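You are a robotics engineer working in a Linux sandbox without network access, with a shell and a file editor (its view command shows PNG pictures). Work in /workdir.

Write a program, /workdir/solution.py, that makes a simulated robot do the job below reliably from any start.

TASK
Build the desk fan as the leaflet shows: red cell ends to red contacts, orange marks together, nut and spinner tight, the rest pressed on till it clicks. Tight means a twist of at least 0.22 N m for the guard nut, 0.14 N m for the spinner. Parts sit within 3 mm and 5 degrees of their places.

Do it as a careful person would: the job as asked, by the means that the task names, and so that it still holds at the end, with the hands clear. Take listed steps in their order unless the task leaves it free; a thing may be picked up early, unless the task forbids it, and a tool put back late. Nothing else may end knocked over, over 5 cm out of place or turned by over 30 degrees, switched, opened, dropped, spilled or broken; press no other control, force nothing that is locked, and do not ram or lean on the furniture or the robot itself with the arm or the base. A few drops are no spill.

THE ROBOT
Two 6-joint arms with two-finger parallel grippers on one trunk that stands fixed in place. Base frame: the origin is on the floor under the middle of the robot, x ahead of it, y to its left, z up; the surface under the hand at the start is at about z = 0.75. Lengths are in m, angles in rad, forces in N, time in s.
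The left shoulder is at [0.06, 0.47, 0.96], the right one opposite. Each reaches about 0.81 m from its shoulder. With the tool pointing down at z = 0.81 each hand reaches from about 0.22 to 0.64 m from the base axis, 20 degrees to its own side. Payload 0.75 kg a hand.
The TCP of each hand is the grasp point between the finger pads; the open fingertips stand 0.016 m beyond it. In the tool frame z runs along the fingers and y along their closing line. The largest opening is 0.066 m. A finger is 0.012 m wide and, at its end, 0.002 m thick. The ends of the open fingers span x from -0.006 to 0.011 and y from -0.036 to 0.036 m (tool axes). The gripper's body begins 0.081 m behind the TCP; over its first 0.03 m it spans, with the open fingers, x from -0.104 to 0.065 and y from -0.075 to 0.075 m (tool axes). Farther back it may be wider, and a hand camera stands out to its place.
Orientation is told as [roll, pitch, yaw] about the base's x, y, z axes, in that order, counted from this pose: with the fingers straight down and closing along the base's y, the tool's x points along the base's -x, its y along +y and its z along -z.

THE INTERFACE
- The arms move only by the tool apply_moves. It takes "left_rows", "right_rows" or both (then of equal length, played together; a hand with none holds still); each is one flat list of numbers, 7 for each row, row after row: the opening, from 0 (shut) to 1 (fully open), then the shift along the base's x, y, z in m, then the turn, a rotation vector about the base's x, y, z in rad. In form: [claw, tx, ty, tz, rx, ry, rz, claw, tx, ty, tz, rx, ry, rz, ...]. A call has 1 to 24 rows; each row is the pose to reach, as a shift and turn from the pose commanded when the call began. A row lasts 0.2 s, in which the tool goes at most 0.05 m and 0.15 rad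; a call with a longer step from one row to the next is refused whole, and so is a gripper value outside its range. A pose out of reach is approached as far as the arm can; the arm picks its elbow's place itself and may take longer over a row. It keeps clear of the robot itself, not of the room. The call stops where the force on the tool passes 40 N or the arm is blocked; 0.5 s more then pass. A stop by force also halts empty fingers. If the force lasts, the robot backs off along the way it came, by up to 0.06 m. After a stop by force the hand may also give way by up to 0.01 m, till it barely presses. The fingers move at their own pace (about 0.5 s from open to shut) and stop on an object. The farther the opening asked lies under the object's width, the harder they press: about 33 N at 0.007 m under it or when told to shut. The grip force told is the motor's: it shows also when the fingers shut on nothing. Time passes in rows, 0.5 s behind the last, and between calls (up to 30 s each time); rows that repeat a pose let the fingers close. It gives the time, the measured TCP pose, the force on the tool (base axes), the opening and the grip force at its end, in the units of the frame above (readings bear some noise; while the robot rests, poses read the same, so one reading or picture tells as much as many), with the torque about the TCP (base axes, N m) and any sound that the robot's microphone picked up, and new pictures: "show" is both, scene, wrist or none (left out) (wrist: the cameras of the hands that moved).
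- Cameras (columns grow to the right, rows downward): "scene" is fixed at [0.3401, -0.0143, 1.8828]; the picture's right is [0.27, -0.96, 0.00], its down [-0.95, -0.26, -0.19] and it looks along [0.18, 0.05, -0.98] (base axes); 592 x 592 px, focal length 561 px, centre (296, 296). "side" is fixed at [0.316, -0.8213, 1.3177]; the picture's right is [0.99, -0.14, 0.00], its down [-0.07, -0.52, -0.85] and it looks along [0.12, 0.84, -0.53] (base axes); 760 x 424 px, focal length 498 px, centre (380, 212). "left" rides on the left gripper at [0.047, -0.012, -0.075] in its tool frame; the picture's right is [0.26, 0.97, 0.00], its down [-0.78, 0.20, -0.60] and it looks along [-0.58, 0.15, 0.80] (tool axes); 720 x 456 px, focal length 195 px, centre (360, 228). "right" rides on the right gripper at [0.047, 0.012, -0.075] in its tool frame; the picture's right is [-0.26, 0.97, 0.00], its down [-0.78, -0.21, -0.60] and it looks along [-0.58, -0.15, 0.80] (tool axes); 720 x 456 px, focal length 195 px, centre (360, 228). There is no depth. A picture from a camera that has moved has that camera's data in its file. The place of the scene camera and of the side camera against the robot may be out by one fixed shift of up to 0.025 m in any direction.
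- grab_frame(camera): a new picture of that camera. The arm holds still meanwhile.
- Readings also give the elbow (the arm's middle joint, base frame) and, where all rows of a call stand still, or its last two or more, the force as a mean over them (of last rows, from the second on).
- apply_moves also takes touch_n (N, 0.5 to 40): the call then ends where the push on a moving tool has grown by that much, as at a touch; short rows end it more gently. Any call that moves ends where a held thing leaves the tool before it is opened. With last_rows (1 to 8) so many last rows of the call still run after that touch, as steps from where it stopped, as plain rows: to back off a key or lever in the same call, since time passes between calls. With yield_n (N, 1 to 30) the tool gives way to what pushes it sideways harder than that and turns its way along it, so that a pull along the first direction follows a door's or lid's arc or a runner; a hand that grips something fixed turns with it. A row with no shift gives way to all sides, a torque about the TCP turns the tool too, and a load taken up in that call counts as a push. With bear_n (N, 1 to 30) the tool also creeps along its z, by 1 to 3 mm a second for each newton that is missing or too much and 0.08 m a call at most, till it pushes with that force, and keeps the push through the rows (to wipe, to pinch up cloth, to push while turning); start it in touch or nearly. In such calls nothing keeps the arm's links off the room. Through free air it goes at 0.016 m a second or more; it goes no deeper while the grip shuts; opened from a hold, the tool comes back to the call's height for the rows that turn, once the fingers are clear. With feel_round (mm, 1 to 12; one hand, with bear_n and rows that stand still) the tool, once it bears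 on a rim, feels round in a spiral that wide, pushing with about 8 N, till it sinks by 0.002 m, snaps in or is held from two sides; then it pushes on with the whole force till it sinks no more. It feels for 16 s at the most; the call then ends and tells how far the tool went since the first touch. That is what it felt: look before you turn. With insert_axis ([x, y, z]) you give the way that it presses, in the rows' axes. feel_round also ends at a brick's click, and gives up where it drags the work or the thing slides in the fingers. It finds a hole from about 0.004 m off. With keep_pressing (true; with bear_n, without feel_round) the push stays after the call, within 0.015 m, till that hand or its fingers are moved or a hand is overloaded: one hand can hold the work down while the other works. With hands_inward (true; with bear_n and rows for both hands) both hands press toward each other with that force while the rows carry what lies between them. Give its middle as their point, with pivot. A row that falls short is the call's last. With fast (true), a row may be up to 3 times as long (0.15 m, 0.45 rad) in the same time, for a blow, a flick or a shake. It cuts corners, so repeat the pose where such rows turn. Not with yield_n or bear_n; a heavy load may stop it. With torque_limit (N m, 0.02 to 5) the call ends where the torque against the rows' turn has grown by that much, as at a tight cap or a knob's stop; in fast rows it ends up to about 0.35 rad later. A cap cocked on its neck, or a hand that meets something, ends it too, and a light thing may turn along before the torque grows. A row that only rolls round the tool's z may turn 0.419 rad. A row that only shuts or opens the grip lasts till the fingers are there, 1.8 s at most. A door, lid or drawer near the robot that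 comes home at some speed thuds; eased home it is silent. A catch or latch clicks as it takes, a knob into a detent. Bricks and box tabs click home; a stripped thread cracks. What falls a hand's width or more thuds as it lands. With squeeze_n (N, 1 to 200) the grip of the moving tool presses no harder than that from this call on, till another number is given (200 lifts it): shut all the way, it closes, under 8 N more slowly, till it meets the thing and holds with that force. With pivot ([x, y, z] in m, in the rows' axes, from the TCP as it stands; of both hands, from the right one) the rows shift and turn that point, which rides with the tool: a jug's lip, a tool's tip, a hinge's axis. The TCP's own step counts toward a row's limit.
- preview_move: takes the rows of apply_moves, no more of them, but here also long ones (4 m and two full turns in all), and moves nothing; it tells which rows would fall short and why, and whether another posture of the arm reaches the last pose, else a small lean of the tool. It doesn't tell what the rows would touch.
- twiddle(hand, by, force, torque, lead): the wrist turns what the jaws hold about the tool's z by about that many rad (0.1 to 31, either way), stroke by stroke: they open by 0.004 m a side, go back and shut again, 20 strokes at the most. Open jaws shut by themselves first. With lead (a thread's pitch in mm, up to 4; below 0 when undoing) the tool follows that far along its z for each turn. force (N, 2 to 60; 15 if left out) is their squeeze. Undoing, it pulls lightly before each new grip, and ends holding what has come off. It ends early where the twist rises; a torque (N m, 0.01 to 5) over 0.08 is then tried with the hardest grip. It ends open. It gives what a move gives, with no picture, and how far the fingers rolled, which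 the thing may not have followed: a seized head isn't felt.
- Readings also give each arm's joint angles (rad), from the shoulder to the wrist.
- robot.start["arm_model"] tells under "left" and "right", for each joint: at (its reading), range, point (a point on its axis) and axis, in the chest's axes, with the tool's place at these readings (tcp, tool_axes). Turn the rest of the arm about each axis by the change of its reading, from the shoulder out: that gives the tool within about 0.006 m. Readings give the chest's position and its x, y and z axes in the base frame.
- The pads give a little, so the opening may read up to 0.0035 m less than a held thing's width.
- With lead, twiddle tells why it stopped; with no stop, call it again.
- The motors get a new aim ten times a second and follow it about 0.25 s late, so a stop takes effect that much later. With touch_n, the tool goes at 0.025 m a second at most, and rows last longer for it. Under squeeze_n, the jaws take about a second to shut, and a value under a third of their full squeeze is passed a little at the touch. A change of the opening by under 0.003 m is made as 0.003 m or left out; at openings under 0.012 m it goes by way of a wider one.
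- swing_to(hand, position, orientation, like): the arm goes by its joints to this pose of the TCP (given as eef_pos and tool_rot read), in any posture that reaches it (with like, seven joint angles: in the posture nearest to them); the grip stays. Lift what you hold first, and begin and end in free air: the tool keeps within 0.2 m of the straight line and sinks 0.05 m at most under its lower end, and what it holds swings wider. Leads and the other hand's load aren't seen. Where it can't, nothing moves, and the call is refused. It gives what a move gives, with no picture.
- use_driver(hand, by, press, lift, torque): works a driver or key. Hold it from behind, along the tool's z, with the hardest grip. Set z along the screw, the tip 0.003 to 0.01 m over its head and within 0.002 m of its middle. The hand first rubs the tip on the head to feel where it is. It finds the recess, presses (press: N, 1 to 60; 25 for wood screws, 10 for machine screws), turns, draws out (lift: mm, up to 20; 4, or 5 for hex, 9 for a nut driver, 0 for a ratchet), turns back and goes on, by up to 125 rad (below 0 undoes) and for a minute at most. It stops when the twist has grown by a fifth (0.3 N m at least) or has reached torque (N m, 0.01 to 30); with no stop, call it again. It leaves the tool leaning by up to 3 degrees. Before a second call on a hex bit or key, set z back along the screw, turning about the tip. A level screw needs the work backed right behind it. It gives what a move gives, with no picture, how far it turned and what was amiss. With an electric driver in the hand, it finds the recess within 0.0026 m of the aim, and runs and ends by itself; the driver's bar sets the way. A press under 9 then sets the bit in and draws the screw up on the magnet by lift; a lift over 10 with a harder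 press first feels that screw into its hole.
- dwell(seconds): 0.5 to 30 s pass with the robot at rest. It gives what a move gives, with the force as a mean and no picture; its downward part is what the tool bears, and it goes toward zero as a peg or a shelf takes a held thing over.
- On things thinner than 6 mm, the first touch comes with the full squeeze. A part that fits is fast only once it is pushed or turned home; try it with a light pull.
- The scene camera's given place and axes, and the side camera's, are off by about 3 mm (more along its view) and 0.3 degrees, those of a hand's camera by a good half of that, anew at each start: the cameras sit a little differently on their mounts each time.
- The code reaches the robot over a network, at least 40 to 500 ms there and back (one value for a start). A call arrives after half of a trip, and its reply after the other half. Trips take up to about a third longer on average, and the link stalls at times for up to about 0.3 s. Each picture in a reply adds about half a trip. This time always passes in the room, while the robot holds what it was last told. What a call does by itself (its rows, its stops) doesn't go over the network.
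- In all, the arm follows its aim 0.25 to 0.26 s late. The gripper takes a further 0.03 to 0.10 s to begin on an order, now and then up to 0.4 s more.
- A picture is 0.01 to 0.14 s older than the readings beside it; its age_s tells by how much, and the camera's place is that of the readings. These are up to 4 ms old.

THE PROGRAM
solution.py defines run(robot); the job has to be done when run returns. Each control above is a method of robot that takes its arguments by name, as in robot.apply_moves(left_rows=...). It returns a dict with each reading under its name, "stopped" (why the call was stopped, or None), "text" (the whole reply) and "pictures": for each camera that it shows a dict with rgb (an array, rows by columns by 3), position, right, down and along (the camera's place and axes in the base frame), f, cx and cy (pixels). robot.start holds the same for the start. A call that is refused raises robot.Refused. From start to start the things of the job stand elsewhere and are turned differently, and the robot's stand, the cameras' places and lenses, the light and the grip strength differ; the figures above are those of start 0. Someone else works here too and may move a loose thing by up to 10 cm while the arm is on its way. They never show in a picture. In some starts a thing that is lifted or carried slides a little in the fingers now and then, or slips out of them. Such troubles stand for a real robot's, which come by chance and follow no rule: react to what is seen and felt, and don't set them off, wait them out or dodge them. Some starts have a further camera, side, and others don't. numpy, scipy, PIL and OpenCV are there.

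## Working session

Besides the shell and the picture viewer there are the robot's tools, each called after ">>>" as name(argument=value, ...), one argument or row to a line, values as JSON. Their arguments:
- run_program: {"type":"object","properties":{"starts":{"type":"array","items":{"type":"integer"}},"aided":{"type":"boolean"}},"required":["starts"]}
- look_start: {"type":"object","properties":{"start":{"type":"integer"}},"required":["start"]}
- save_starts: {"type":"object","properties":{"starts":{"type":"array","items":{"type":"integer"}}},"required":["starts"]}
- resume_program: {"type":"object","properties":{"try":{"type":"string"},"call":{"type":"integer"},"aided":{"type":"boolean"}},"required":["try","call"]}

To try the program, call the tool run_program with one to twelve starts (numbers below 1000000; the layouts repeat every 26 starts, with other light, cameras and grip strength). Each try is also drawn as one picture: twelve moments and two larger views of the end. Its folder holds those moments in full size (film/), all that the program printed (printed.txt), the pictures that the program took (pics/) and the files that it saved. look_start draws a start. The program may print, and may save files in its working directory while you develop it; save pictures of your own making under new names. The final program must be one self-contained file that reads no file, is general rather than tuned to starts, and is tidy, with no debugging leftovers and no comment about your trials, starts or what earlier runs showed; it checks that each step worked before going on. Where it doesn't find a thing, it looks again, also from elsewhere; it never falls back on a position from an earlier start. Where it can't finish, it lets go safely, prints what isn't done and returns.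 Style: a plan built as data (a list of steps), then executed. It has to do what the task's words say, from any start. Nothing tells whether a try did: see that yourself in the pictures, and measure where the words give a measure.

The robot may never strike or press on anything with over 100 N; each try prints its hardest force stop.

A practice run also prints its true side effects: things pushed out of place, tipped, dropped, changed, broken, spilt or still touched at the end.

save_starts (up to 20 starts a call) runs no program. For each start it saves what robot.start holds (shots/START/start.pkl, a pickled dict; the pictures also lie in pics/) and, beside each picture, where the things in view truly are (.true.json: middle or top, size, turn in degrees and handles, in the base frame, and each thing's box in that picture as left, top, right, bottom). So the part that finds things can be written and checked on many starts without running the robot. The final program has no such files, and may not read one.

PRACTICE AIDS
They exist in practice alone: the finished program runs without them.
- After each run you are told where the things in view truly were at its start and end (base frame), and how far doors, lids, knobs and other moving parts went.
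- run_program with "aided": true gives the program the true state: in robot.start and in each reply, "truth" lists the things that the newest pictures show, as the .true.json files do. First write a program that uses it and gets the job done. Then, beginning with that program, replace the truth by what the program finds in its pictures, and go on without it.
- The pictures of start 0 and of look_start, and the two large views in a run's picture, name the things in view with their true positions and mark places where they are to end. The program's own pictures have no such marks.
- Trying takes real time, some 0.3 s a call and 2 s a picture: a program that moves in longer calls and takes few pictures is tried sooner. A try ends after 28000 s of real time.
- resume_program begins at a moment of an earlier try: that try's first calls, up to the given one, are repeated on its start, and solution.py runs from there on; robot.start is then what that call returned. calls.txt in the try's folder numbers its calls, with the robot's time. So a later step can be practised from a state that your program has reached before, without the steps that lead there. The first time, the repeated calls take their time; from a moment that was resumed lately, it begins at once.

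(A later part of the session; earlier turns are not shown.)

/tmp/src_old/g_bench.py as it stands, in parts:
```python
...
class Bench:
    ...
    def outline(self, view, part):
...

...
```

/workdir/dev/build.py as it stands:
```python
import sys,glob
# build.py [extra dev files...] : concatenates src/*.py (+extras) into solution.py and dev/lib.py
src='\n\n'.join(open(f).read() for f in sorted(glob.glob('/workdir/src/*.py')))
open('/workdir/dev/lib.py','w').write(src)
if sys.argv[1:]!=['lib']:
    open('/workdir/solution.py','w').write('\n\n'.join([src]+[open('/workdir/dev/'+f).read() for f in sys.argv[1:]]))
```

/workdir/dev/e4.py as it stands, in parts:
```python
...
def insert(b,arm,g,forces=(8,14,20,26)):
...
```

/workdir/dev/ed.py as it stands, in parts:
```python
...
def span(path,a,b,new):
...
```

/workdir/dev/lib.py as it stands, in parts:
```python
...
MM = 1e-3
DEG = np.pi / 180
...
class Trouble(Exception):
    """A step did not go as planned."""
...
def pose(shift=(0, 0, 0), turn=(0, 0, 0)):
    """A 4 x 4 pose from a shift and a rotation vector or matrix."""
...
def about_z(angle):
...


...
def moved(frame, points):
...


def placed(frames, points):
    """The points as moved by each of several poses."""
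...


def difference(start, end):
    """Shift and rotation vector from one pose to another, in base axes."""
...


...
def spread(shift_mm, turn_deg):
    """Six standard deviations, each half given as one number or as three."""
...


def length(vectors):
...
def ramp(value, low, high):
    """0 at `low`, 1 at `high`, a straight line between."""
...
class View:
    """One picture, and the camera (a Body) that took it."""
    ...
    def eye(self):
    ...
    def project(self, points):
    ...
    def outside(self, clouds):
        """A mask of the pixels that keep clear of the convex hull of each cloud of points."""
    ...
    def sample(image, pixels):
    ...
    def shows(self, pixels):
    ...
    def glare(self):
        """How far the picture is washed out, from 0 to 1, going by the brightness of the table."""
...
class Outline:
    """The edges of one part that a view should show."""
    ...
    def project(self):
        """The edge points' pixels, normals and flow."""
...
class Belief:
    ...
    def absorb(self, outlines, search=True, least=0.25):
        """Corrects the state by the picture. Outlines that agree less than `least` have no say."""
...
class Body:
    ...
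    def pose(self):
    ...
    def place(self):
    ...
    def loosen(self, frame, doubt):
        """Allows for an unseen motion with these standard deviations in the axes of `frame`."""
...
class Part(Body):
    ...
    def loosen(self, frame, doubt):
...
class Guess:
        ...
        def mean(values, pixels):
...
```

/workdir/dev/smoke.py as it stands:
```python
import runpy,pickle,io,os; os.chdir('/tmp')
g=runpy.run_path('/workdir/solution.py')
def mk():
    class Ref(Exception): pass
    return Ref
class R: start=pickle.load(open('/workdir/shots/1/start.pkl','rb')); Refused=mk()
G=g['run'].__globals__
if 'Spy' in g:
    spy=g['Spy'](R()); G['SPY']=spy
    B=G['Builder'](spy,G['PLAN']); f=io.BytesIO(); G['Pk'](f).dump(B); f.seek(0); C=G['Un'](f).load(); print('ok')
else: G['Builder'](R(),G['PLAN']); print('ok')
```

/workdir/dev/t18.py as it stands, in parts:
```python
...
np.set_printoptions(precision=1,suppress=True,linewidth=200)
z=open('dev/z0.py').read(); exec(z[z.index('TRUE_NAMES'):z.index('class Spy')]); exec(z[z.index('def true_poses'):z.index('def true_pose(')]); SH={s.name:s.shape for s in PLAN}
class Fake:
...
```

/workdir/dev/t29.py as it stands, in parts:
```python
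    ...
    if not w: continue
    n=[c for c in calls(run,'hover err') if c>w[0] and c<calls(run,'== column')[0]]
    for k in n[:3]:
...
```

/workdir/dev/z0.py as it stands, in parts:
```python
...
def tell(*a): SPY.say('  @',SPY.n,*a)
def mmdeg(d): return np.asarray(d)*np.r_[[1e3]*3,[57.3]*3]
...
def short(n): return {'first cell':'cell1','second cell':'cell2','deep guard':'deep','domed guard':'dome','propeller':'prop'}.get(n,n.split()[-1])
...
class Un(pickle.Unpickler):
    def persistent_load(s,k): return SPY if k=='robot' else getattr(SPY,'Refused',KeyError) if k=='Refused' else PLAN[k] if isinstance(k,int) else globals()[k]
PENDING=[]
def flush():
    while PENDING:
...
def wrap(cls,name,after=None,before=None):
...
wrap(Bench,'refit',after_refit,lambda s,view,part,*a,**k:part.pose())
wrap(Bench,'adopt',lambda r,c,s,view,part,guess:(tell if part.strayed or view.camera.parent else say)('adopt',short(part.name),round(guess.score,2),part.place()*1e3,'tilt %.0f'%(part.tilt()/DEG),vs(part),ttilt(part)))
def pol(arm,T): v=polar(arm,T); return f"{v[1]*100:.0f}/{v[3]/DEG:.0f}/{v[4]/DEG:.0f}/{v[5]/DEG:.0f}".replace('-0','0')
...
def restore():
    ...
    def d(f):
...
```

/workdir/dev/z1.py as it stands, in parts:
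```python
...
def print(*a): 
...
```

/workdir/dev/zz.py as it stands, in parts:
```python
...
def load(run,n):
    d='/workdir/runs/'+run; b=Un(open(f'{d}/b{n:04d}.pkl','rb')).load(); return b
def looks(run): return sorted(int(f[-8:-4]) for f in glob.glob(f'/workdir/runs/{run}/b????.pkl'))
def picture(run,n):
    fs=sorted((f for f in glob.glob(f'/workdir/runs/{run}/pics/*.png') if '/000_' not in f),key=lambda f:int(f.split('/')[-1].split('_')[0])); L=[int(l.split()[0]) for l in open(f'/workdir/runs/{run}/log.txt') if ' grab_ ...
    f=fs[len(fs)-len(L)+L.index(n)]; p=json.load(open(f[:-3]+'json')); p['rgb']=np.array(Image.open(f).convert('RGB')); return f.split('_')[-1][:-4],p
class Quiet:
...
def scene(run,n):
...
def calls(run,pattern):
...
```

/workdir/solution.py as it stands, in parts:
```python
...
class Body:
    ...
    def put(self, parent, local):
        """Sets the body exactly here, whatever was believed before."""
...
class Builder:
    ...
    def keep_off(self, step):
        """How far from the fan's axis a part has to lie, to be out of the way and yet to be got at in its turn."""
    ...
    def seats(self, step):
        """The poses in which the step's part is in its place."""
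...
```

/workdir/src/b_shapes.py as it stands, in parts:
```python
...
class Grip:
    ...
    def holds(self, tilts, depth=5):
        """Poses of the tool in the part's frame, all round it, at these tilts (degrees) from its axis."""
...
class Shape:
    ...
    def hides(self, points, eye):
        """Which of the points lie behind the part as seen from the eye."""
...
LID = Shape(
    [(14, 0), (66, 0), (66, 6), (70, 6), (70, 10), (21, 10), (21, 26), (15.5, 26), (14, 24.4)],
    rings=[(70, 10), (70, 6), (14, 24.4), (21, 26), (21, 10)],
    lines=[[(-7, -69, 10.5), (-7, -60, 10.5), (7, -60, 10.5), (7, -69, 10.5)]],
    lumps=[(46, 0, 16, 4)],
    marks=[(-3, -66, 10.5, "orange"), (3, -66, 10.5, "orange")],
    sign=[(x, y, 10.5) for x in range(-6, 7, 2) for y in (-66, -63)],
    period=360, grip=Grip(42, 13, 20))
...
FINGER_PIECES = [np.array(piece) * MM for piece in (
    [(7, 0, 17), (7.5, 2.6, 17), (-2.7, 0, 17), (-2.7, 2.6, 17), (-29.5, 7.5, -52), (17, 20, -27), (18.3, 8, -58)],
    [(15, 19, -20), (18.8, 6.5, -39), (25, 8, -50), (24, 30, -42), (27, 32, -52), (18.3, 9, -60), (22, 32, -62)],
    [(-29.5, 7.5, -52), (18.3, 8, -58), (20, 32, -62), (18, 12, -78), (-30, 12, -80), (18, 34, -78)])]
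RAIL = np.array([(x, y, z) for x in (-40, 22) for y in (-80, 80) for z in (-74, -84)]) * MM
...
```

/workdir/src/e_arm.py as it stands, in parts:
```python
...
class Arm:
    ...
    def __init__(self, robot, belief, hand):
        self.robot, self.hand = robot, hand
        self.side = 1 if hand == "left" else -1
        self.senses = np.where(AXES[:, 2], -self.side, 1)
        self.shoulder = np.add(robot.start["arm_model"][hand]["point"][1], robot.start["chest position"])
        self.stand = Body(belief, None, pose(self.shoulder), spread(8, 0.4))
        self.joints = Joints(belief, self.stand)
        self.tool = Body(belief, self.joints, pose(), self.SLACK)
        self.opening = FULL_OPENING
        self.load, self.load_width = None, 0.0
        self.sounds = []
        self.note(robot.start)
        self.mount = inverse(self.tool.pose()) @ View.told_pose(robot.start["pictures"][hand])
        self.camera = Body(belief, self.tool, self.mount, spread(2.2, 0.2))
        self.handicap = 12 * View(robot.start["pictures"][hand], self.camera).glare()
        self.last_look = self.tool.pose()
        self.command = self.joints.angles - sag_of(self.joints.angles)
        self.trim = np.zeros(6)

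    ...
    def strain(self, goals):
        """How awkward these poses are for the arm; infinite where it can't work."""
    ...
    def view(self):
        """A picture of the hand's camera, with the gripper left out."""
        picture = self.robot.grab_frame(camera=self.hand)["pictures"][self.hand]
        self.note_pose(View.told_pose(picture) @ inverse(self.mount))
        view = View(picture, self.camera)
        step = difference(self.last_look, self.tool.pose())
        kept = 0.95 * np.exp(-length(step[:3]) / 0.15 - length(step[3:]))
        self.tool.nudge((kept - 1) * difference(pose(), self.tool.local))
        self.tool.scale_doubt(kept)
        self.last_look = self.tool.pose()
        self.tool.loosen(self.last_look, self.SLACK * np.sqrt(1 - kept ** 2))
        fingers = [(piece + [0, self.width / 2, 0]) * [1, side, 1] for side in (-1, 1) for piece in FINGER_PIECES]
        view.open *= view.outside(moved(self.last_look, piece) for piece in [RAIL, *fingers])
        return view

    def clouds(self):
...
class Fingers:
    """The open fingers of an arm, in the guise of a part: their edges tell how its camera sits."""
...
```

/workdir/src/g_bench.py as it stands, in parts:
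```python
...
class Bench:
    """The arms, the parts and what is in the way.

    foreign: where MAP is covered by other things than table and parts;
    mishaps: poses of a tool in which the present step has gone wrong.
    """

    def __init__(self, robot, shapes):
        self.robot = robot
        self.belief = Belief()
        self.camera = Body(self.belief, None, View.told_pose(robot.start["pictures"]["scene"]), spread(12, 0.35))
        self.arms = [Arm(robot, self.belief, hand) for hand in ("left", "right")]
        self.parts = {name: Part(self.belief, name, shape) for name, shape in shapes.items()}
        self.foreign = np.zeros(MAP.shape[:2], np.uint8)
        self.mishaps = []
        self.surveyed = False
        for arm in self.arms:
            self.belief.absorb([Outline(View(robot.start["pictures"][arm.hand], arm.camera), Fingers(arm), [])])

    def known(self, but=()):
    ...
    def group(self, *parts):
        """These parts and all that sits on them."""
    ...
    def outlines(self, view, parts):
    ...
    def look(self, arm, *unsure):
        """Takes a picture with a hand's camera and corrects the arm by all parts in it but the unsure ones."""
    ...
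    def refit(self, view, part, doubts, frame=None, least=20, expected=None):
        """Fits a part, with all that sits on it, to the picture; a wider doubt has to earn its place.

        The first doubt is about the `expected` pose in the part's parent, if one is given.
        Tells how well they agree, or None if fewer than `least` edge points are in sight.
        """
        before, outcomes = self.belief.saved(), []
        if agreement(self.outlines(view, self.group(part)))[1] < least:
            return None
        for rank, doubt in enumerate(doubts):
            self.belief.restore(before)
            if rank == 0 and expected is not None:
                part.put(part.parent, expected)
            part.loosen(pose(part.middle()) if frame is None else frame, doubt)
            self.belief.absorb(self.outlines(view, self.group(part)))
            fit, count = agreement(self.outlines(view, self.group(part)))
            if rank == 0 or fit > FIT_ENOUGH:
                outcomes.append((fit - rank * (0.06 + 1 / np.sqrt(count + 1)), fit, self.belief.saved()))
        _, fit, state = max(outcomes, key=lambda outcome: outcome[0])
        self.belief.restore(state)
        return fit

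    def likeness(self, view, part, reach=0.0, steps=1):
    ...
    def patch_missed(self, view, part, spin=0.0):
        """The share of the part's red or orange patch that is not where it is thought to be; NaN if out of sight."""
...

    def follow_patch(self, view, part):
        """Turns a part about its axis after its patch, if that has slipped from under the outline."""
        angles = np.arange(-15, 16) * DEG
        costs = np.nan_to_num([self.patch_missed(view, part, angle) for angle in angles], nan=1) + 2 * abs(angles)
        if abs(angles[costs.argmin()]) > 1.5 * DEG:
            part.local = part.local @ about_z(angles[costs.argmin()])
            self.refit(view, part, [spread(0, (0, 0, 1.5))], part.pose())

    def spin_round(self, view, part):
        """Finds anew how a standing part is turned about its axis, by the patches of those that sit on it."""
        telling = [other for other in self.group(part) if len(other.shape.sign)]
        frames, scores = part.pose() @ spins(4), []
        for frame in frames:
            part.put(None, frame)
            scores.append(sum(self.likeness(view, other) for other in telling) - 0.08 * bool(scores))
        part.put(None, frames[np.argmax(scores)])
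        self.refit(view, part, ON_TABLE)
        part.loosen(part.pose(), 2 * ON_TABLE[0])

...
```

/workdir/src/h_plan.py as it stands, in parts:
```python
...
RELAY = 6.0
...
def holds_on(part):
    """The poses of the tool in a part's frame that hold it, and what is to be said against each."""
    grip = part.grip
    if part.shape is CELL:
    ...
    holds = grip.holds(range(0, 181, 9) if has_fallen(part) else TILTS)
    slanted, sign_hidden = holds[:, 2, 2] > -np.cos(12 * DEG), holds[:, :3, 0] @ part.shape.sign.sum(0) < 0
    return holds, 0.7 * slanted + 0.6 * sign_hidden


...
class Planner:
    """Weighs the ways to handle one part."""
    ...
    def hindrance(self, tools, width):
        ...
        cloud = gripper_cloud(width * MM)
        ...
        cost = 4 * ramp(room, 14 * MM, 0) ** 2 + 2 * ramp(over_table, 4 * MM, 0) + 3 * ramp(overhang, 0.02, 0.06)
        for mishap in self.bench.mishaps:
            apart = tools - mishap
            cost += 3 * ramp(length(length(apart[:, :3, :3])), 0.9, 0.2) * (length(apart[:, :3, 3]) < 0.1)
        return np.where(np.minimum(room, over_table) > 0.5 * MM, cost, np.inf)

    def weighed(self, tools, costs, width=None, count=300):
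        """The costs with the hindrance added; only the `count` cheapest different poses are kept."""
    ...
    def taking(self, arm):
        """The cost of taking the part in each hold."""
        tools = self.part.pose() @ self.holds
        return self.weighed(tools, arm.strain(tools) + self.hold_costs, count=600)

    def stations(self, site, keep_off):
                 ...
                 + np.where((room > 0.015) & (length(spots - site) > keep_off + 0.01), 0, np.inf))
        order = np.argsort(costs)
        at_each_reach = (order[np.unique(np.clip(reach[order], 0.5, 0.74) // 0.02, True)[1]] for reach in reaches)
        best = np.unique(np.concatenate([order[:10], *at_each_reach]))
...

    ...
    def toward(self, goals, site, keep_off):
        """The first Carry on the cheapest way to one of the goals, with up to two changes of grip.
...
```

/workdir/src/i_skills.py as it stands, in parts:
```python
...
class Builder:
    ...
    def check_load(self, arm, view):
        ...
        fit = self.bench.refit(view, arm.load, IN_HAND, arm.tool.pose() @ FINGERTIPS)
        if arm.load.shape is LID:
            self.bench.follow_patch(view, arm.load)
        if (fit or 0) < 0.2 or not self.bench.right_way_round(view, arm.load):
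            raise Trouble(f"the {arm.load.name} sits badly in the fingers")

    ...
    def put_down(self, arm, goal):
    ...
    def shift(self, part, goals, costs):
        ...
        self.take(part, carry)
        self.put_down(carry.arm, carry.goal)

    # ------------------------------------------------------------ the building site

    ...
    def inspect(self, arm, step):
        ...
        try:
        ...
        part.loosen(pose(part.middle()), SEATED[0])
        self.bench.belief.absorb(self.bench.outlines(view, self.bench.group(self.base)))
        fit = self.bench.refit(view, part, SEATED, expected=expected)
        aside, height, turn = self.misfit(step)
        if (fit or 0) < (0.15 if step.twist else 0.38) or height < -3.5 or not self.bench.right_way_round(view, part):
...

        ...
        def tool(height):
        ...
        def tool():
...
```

View /tmp/a.png

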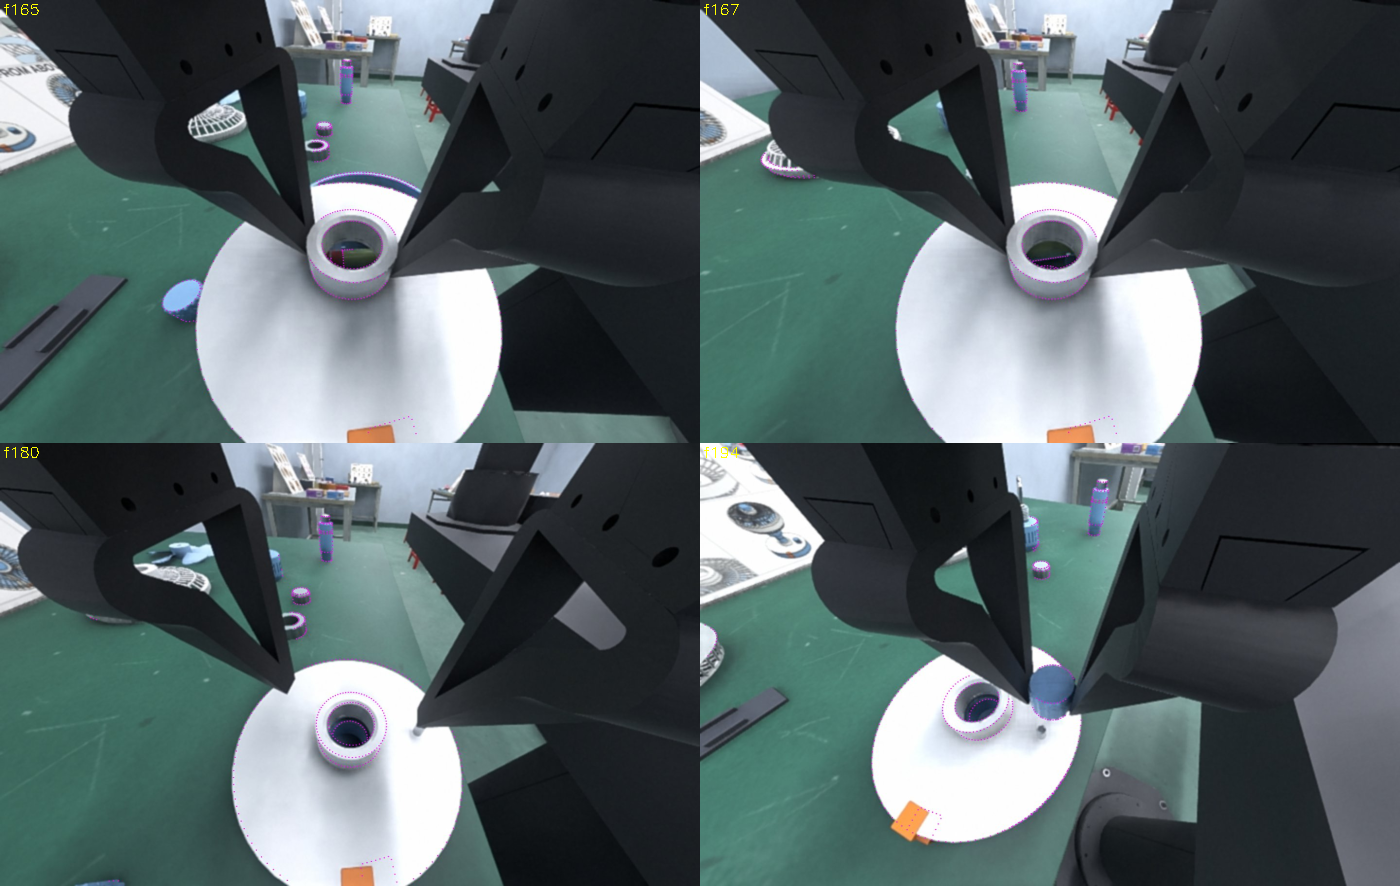

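```bash
cd /workdir && python - <<'E'
import sys; sys.path.insert(0,'dev'); from ed import *
sub('src/b_shapes.py',('for y in (-66, -63)]','for y in (-67, -64, -61)]'))
sub('src/g_bench.py',('''        _, fit, state = max(outcomes, key=lambda outcome: outcome[0])
        self.belief.restore(state)
''','''        _, fit, state = max(outcomes, key=lambda outcome: outcome[0])
        self.belief.restore(state)
        self.follow_mark(view, part)
'''))
span('src/g_bench.py','    def follow_patch(','    def spin_round(','''    def follow_mark(self, view, part):
        """Turns the lid, or what it sits on, after the orange mark, if that has slipped from under its outline."""
        angles = np.arange(-15, 16) * DEG
        for lid in (other for other in self.group(part) if other.shape is LID):
            costs = np.nan_to_num([self.patch_missed(view, lid, angle) for angle in angles], nan=1) + 2 * abs(angles)
            if abs(angles[costs.argmin()]) > 1.5 * DEG:
                part.local = part.local @ about_z(angles[costs.argmin()])
                part.loosen(part.pose(), spread(0, (0, 0, 1.5)))
                self.belief.absorb(self.outlines(view, [lid]))

''')
sub('src/i_skills.py',('''        if arm.load.shape is LID:
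            self.bench.follow_patch(view, arm.load)
''',''),('''        self.bench.belief.absorb(self.bench.outlines(view, self.bench.group(self.base)))
''','''        self.bench.belief.absorb(self.bench.outlines(view, self.bench.group(self.base)))
        self.bench.follow_mark(view, self.base)
'''),('''            self.put_down(carry.arm, carry.goal)
        raise Trouble(f"no good''','''            self.put_down(carry.arm, carry.goal)
            self.bench.mishaps.append(part.pose())
        raise Trouble(f"no good'''))
sub('src/g_bench.py',('mishaps: poses of a tool in which the present step has gone wrong.','mishaps: poses that the present step has tried without getting done.'))
sub('src/e_arm.py',('''        self.handicap = 12 * View(robot.start["pictures"][hand], self.camera).glare()
''','''        self.first_view = View(robot.start["pictures"][hand], self.camera)
        self.handicap = 12 * self.first_view.glare()
'''),('''        fingers = [(piece + [0, self.width / 2, 0]) * [1, side, 1] for side in (-1, 1) for piece in FINGER_PIECES]
        view.open *= view.outside(moved(self.last_look, piece) for piece in [RAIL, *fingers])
        return view
''','''        view.open = self.window(self.width)
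        return view

    def window(self, opening):
        """A mask of the pixels that the gripper leaves free at this opening."""
        fingers = [(piece + [0, opening / 2, 0]) * [1, side, 1] for side in (-1, 1) for piece in FINGER_PIECES]
        view = self.first_view
        return view.open * view.outside(moved(self.tool.pose(), piece) for piece in [RAIL, *fingers])

    def sees_patch(self, shape, holds):
        """For each hold on a part, the share of its patch that the camera shows."""
        pixels = self.first_view.project(placed(self.tool.pose() @ np.linalg.inv(holds), shape.sign))
        hidden = np.array([shape.hides(shape.sign, eye) for eye in (holds @ self.mount)[:, :3, 3]])
        return (View.sample(self.window(shape.grip.width * MM), pixels) * ~hidden).mean(1)
'''))
sub('src/g_bench.py',('''Outline(View(robot.start["pictures"][arm.hand], arm.camera), Fingers(arm), [])''','''Outline(arm.first_view, Fingers(arm), [])'''))
sub('src/h_plan.py',('''    slanted, sign_hidden = holds[:, 2, 2] > -np.cos(12 * DEG), holds[:, :3, 0] @ part.shape.sign.sum(0) < 0
    return holds, 0.7 * slanted + 0.6 * sign_hidden
''','''    return holds, 0.7 * (holds[:, 2, 2] > -np.cos(12 * DEG))
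'''),('''        """The cost of taking the part in each hold."""
        tools = self.part.pose() @ self.holds
        return self.weighed(tools, arm.strain(tools) + self.hold_costs, count=600)
''','''        """The cost of taking the part in each hold. The lid's mark should stay in sight."""
        tools = self.part.pose() @ self.holds
        unseen = ramp(arm.sees_patch(LID, self.holds), 1, 0.5) if self.part.shape is LID else 0
        return self.weighed(tools, arm.strain(tools) + self.hold_costs + RELAY * unseen, count=600)
'''))
# harness: keep pickles small
sub('dev/z0.py',('''PENDING=[]
''','''View.__getstate__=lambda s:{**{k:v for k,v in vars(s).items() if k in('camera','focal','centre')},'shape':s.open.shape}
def _vs(s,d): vars(s).update(d); s.open=np.zeros(d['shape'],np.float32); s.open[4:-4,4:-4]=1
View.__setstate__=_vs
PENDING=[]
'''),('''wrap(Bench,'adopt',''','''wrap(Bench,'follow_mark',lambda r,c,s,v,p:abs(mmdeg(difference(c,p.pose()))[5])>.5 and tell('mark',short(p.name),mmdeg(difference(c,p.pose()))[5].round(1)),lambda s,v,p:p.pose())
wrap(Bench,'adopt','''))
sub('dev/zz.py',('''b=Un(open(f'{d}/b{n:04d}.pkl','rb')).load(); return b''','''b=Un(open(f'{d}/b{n:04d}.pkl','rb')).load()
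    for a in b.arms:
        if not hasattr(a,'first_view'):
            p=json.load(open(f'{d}/pics/000_{a.hand}.json')); p['rgb']=np.zeros((456,720,3)); a.first_view=View(p,a.camera); a.handicap=getattr(a,'handicap',0)
    return b'''))
E
python dev/build.py z0.py && python dev/smoke.py; awk 'length>120' src/*.py; cd dev; cat > t38.py <<'E'
from zz import *
b=load('054_start197',152); H=holds_on(b.parts['lid'])[0]
for a in b.arms[:1]: print((a.sees_patch(LID,H).reshape(36,-1).T*9).round().astype(int)[:7])
# follow_mark on every hand look in some runs
for run in ['054_start197']+sorted(d.split('/')[-1] for d in glob.glob('/workdir/runs/053_*')):
    out=[]; end=calls(run,'== column')[0]; cnt=0
    for n in looks(run):
        if n>min(end,260) or n<5: continue
        b,arm=scene(run,n); L=b.parts['lid']
        if arm is None or not L.known: continue
        v=b.look(arm); h=L.pose(); m=b.patch_missed(v,L); b.follow_mark(v,L); d=difference(h,L.pose())[5]/DEG; cnt+=m==m
        if abs(d)>.3 or m>.4: out.append('%d:%.2f>%.2f %+.1f d%.0f'%(n,m,b.patch_missed(v,L),d,100*length(v.eye()-L.place())))
    print(run,cnt,' | '.join(out[:9]))
E
python t38.py
```

```text
ok
[[9 9 9 9 9 9 7 6 6 7 9 9 9 9 9 9 9 9 6 0 0 0 0 4 9 9 9 9 9 9 3 0 0 0 0 2]
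 [9 9 9 9 9 8 5 3 3 5 8 9 9 9 9 9 9 9 7 0 0 0 0 3 9 9 9 9 9 9 3 0 0 0 0 3]
 [9 9 9 9 9 8 4 2 2 4 7 9 9 9 9 9 9 9 8 1 0 0 0 3 9 9 9 9 9 9 2 0 0 0 0 5]
 [9 9 9 9 9 8 4 1 1 3 7 9 9 9 9 9 9 9 9 3 0 0 0 2 9 9 9 9 9 9 2 0 0 0 0 6]
 [9 9 9 9 9 8 4 3 3 4 8 9 9 9 9 9 9 9 9 4 0 0 0 1 8 9 9 9 9 8 1 0 0 0 1 9]
 [9 9 9 9 9 9 6 4 5 7 9 9 9 9 9 9 9 9 9 7 0 0 0 0 0 0 0 0 0 2 0 0 0 0 4 9]
 [9 9 9 9 9 9 9 9 9 9 9 9 9 9 9 9 9 9 9 9 2 0 0 0 0 0 0 0 0 0 0 0 0 2 9 9]]
054_start197 25 5:nan>0.83 -4.0 d44 | 167:0.56>0.00 -6.1 d11 | 172:0.56>0.00 -6.3 d11 | 194:0.57>0.00 -7.2 d16 | 230:0.56>0.00 -6.7 d13 | 234:0.56>0.00 -6.7 d12 | 239:0.56>0.00 -6.8 d16 | 247:0.45>0.00 -6.1 d21 | 249:0.46>0.01 -5.8 d19
053_start185 16 9:nan>0.70 +3.0 d31 | 23:0.64>0.64 +0.0 d84 | 77:0.42>0.42 +0.0 d57 | 107:0.43>0.43 +0.0 d56
053_start186 21 26:0.97>0.97 +0.0 d78 | 59:0.73>0.73 +0.0 d64 | 67:0.64>0.64 +0.0 d64
053_start187 9 25:0.42>0.42 +0.0 d78 | 171:0.46>0.46 +0.0 d58 | 257:nan>0.71 +3.9 d14
053_start188 22 25:0.65>0.65 +0.0 d89 | 59:0.41>0.41 +0.0 d64 | 67:0.46>0.46 +0.0 d64 | 83:0.42>0.42 +0.0 d57
053_start189 14 24:0.42>0.42 +0.0 d83 | 203:0.14>0.00 -2.0 d14
053_start190 6 17:0.45>0.45 +0.0 d69 | 23:0.71>0.71 +0.0 d76
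053_start191 20 5:nan>nan -1.3 d44 | 23:1.00>1.00 +0.0 d83 | 57:0.87>0.87 +0.0 d65 | 65:0.92>0.92 +0.0 d64
053_start192 18 17:1.00>1.00 +0.0 d79 | 23:1.00>1.00 +0.0 d84 | 38:1.00>1.00 +0.0 d57 | 89:0.64>0.64 +0.0 d53 | 97:0.85>0.85 +0.0 d53 | 143:0.98>0.98 +0.0 d59 | 225:0.28>0.00 -2.7 d14
053_start193 15 6:nan>nan -3.2 d49 | 75:0.71>0.71 +0.0 d60 | 85:0.55>0.55 +0.0 d61
053_start194 22 23:1.00>1.00 +0.0 d86 | 29:0.61>0.61 +0.0 d66 | 81:0.57>0.57 +0.0 d78 | 83:0.61>0.61 +0.0 d70 | 139:0.87>0.87 +0.0 d74 | 147:0.78>0.78 +0.0 d73 | 242:1.00>1.00 +0.0 d11
053_start195 17 24:0.59>0.59 +0.0 d83
053_start196 11 179:nan>0.83 +3.9 d14 | 192:0.50>0.00 -3.3 d14
```

```bash
cd /workdir && python - <<'E'
import sys; sys.path.insert(0,'dev'); from ed import *
sub('src/g_bench.py',('''            costs = np.nan_to_num([self.patch_missed(view, lid, angle) for angle in angles], nan=1) + 2 * abs(angles)
            if abs(angles[costs.argmin()]) > 1.5 * DEG:
                part.local = part.local @ about_z(angles[costs.argmin()])
''','''            missed = np.nan_to_num([self.patch_missed(view, lid, angle) for angle in angles], nan=1)
            best = np.argmin(missed + 2 * abs(angles))
            if missed[best] < 0.2 and abs(angles[best]) > 1.5 * DEG:
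                part.local = part.local @ about_z(angles[best])
'''))
sub('src/h_plan.py',('''        order = np.argsort(costs)
        at_each''','''        for mishap in self.bench.mishaps:
            costs += 3 * ramp(length(spots - mishap[:2, 3]), 0.08, 0.03)
        order = np.argsort(costs)
        at_each'''))
E
python dev/build.py z0.py && python dev/smoke.py; cd dev; python t38.py | tail -13 | tr '|' '\n' | grep -v '+0.0' | tr '\n' '|'; cat > t39.py <<'E'
from zz import *
import solution as S
# the relay of the spinner in 054_start192
f=[f for f in glob.glob('/workdir/runs/054_start192/ck_*.pkl') if Un(open(f,'rb')).load()[1]=='spinner'][0]
B=Un(open(f,'rb')).load()[0]; b=B.bench; P=b.parts['spinner']; step=B.steps[P]
print([(short(p.name),(p.place()[:2]*1e3).round()) for p in b.known() if not p.parent])
for k in range(6):
    c=Planner(b,P).toward(B.seats(step),B.base.place()[:2],B.keep_off(step)); print(c.arm.hand,c.last,round(c.cost,1),c.goal[:2,3]*1e3)
    if c.last: break
    P.put(None,c.goal); b.mishaps.append(P.pose())
E
python t39.py; cd ..; dev/S 054_start197 | tr '|' '\n' | sed -n '/== lid/,/== column/p' | grep -v overview | cut -c1-100 | tail -12; dev/R 054_start197 340 350 | cut -c1-140
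```

```text
ok
054_start197 25 167:0.56>0.00 -6.1 d11 | 172:0.56>0.00 -6.3 d11 | 194:0.57>0.00 -7.2 d16 | 230:0.56>0.00 -6.7 d13 | 234:0.56>0.00 -6.7 d12 | 239:0.56>0.00 -6.8 d16 | 247:0.45>0.00 -6.1 d21 | 249:0.46>0.01 -5.8 d19 | 257:0.45>0.00 -6.0 d17| 203:0.14>0.00 -2.0 d14| 225:0.28>0.00 -2.7 d14|053_start196 11 192:0.50>0.00 -3.3 d14|[('base', array([298.,  -5.])), ('spinner', array([ 398., -209.])), ('dome', array([ 614., -242.])), ('cap', array([530., 360.]))]
right False 12.8 [ 315. -200.]
right False 13.1 [ 465. -125.]
left True 8.4 [298.4  -5.6]
596 hover err [0.5 0.2 -1.1] [(2, -131)]
629 refit base 0.42 174 [2.2 0.3 23.7 0.6 -9.5 1.] vs truth [8.1 -3.7 23.7]
631 hover err [0.6 0.5 -0.5] [(2, -131)]
670 refit base 0.42 178 [1.8 0.3 23.7 -0.3 -10. 0.6] vs truth [8.1 -3. 23.7]
670 TROUBLE the speed wheel does not go on
682 adopt wheel 1.02 [313.3 -199.6 750.] tilt 0 [6.3 -2.6 0.] [(0, -103)]
685 adopt wheel 1.04 [313.5 -199.9 750.] tilt 0 [6.5 -2.9 0.] [(0, -103)]
685 take wheel r 2.2 37/0/0/-3 > 51/0/0/83
697 hover err [-0.4 -0.7 -0.8] [(0, -172)]
705 laid [1.9 0.2 0.5]
712 inspect wheel [0. -0.8 0.4] err [0.1 -0.2 -0.7] ['snap']
713 == column t=1217
 # tool moved [0.4 -0.4 -0.1 -0.2 -0.1 0.1]
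 @ 340 adopt wheel 1.02 [354.3 -220.2 760.7] tilt 90 [15.3 -3.2 12.7] [(90,88.0)]
 @ 340 take wheel r RELAY 9.3 37/20/18/-139 > 52/14/43/69
 # look 340 wheel:81 column:62 pod:77 deep:72 nut:70 spinner:63 dome:69
341 r=(24,[66,-5.2,13.1,1.4,-38.1,-11.3,132.5]) -> p=[333.1,-208,845.5] F=[4.2,5.3,-3.3] Mz=-0.09 w=65.8 g=0.0 
342 r=(5,[66,-1.7,-1.4,-33.3,-0.7,0.8,-0.1]) -> p=[332.3,-209.1,818.4] F=[1.6,0.6,5] Mz=-0.26 w=65.8 g=0.1 
 # tool moved [-0.5 1. -0.3 -0.1 0.1 0.1]
 # refit wheel 0.93 48 [-0.1 0.1 0.8 -0. -0.8 0.3] vs truth [15.2 -3.1 13.5]
 # look 343 base:86 lid:84 wheel:93 nut:64 spinner:65
344 r=(1,[35.6,0,0,0,0,0,0]) -> p=[330.6,-209.2,817.1] F=[-2.7,-2.4,2.9] Mz=0.03 w=35.7 g=0.1 
345 swing_to -> p=[335.1,-198.1,806.7] F=[-4.3,-5.6,4.6] Mz=-0.23 w=35.7 g=0.0 
346 swing_to -> p=[333.1,-202.5,799] F=[0.3,1.5,4.1] Mz=-0.13 w=35.7 g=0.0 
347 swing_to -> p=[332.3,-208.1,791.6] F=[0.5,0.9,3.9] Mz=-0.14 w=35.7 g=0.0 
 # settled [0. -0.2 -0.6 -0.1 0.1 -0.3]
 @ 347 REFUSED swing_to it found no way there; nothing moved
348 r=(2,[35.6,0,0,-19.4,-0,-0,0]) -> p=[332.9,-208.8,789] F=[-0.4,2,5] Mz=-0.23 w=35.7 g=0.0 {'right hand out of reach,approached as far as
 @ 348 REFUSED swing_to it found no way there; nothing moved
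349 r=(2,[35.6,0,0,-16.8,0,-0,-0]) -> p=[332.7,-209,788.8] F=[-0.3,1.8,4.3] Mz=-0.22 w=35.7 g=0.0 {'right hand out of reach,approached as fa
350 r=(1,[0,0,0,0,0,0,0]) squeeze_n=200 -> p=[333.1,-209.1,789.1] F=[0.6,1.5,3.6] Mz=-0.09 w=0.0 g=25.9 
 @ 350 TROUBLE the fingers missed the speed wheel
```

```bash
cd /workdir && ls && wc -l src/*.py solution.py && python dev/build.py z0.py && python dev/smoke.py
```

```text
dev
pics
runs
shots
solution.py
src
start0
   115 src/a_head.py
   229 src/b_shapes.py
   186 src/c_view.py
   157 src/d_belief.py
   286 src/e_arm.py
   150 src/f_find.py
   324 src/g_bench.py
   151 src/h_plan.py
   566 src/i_skills.py
  2334 solution.py
  4498 total
ok
```

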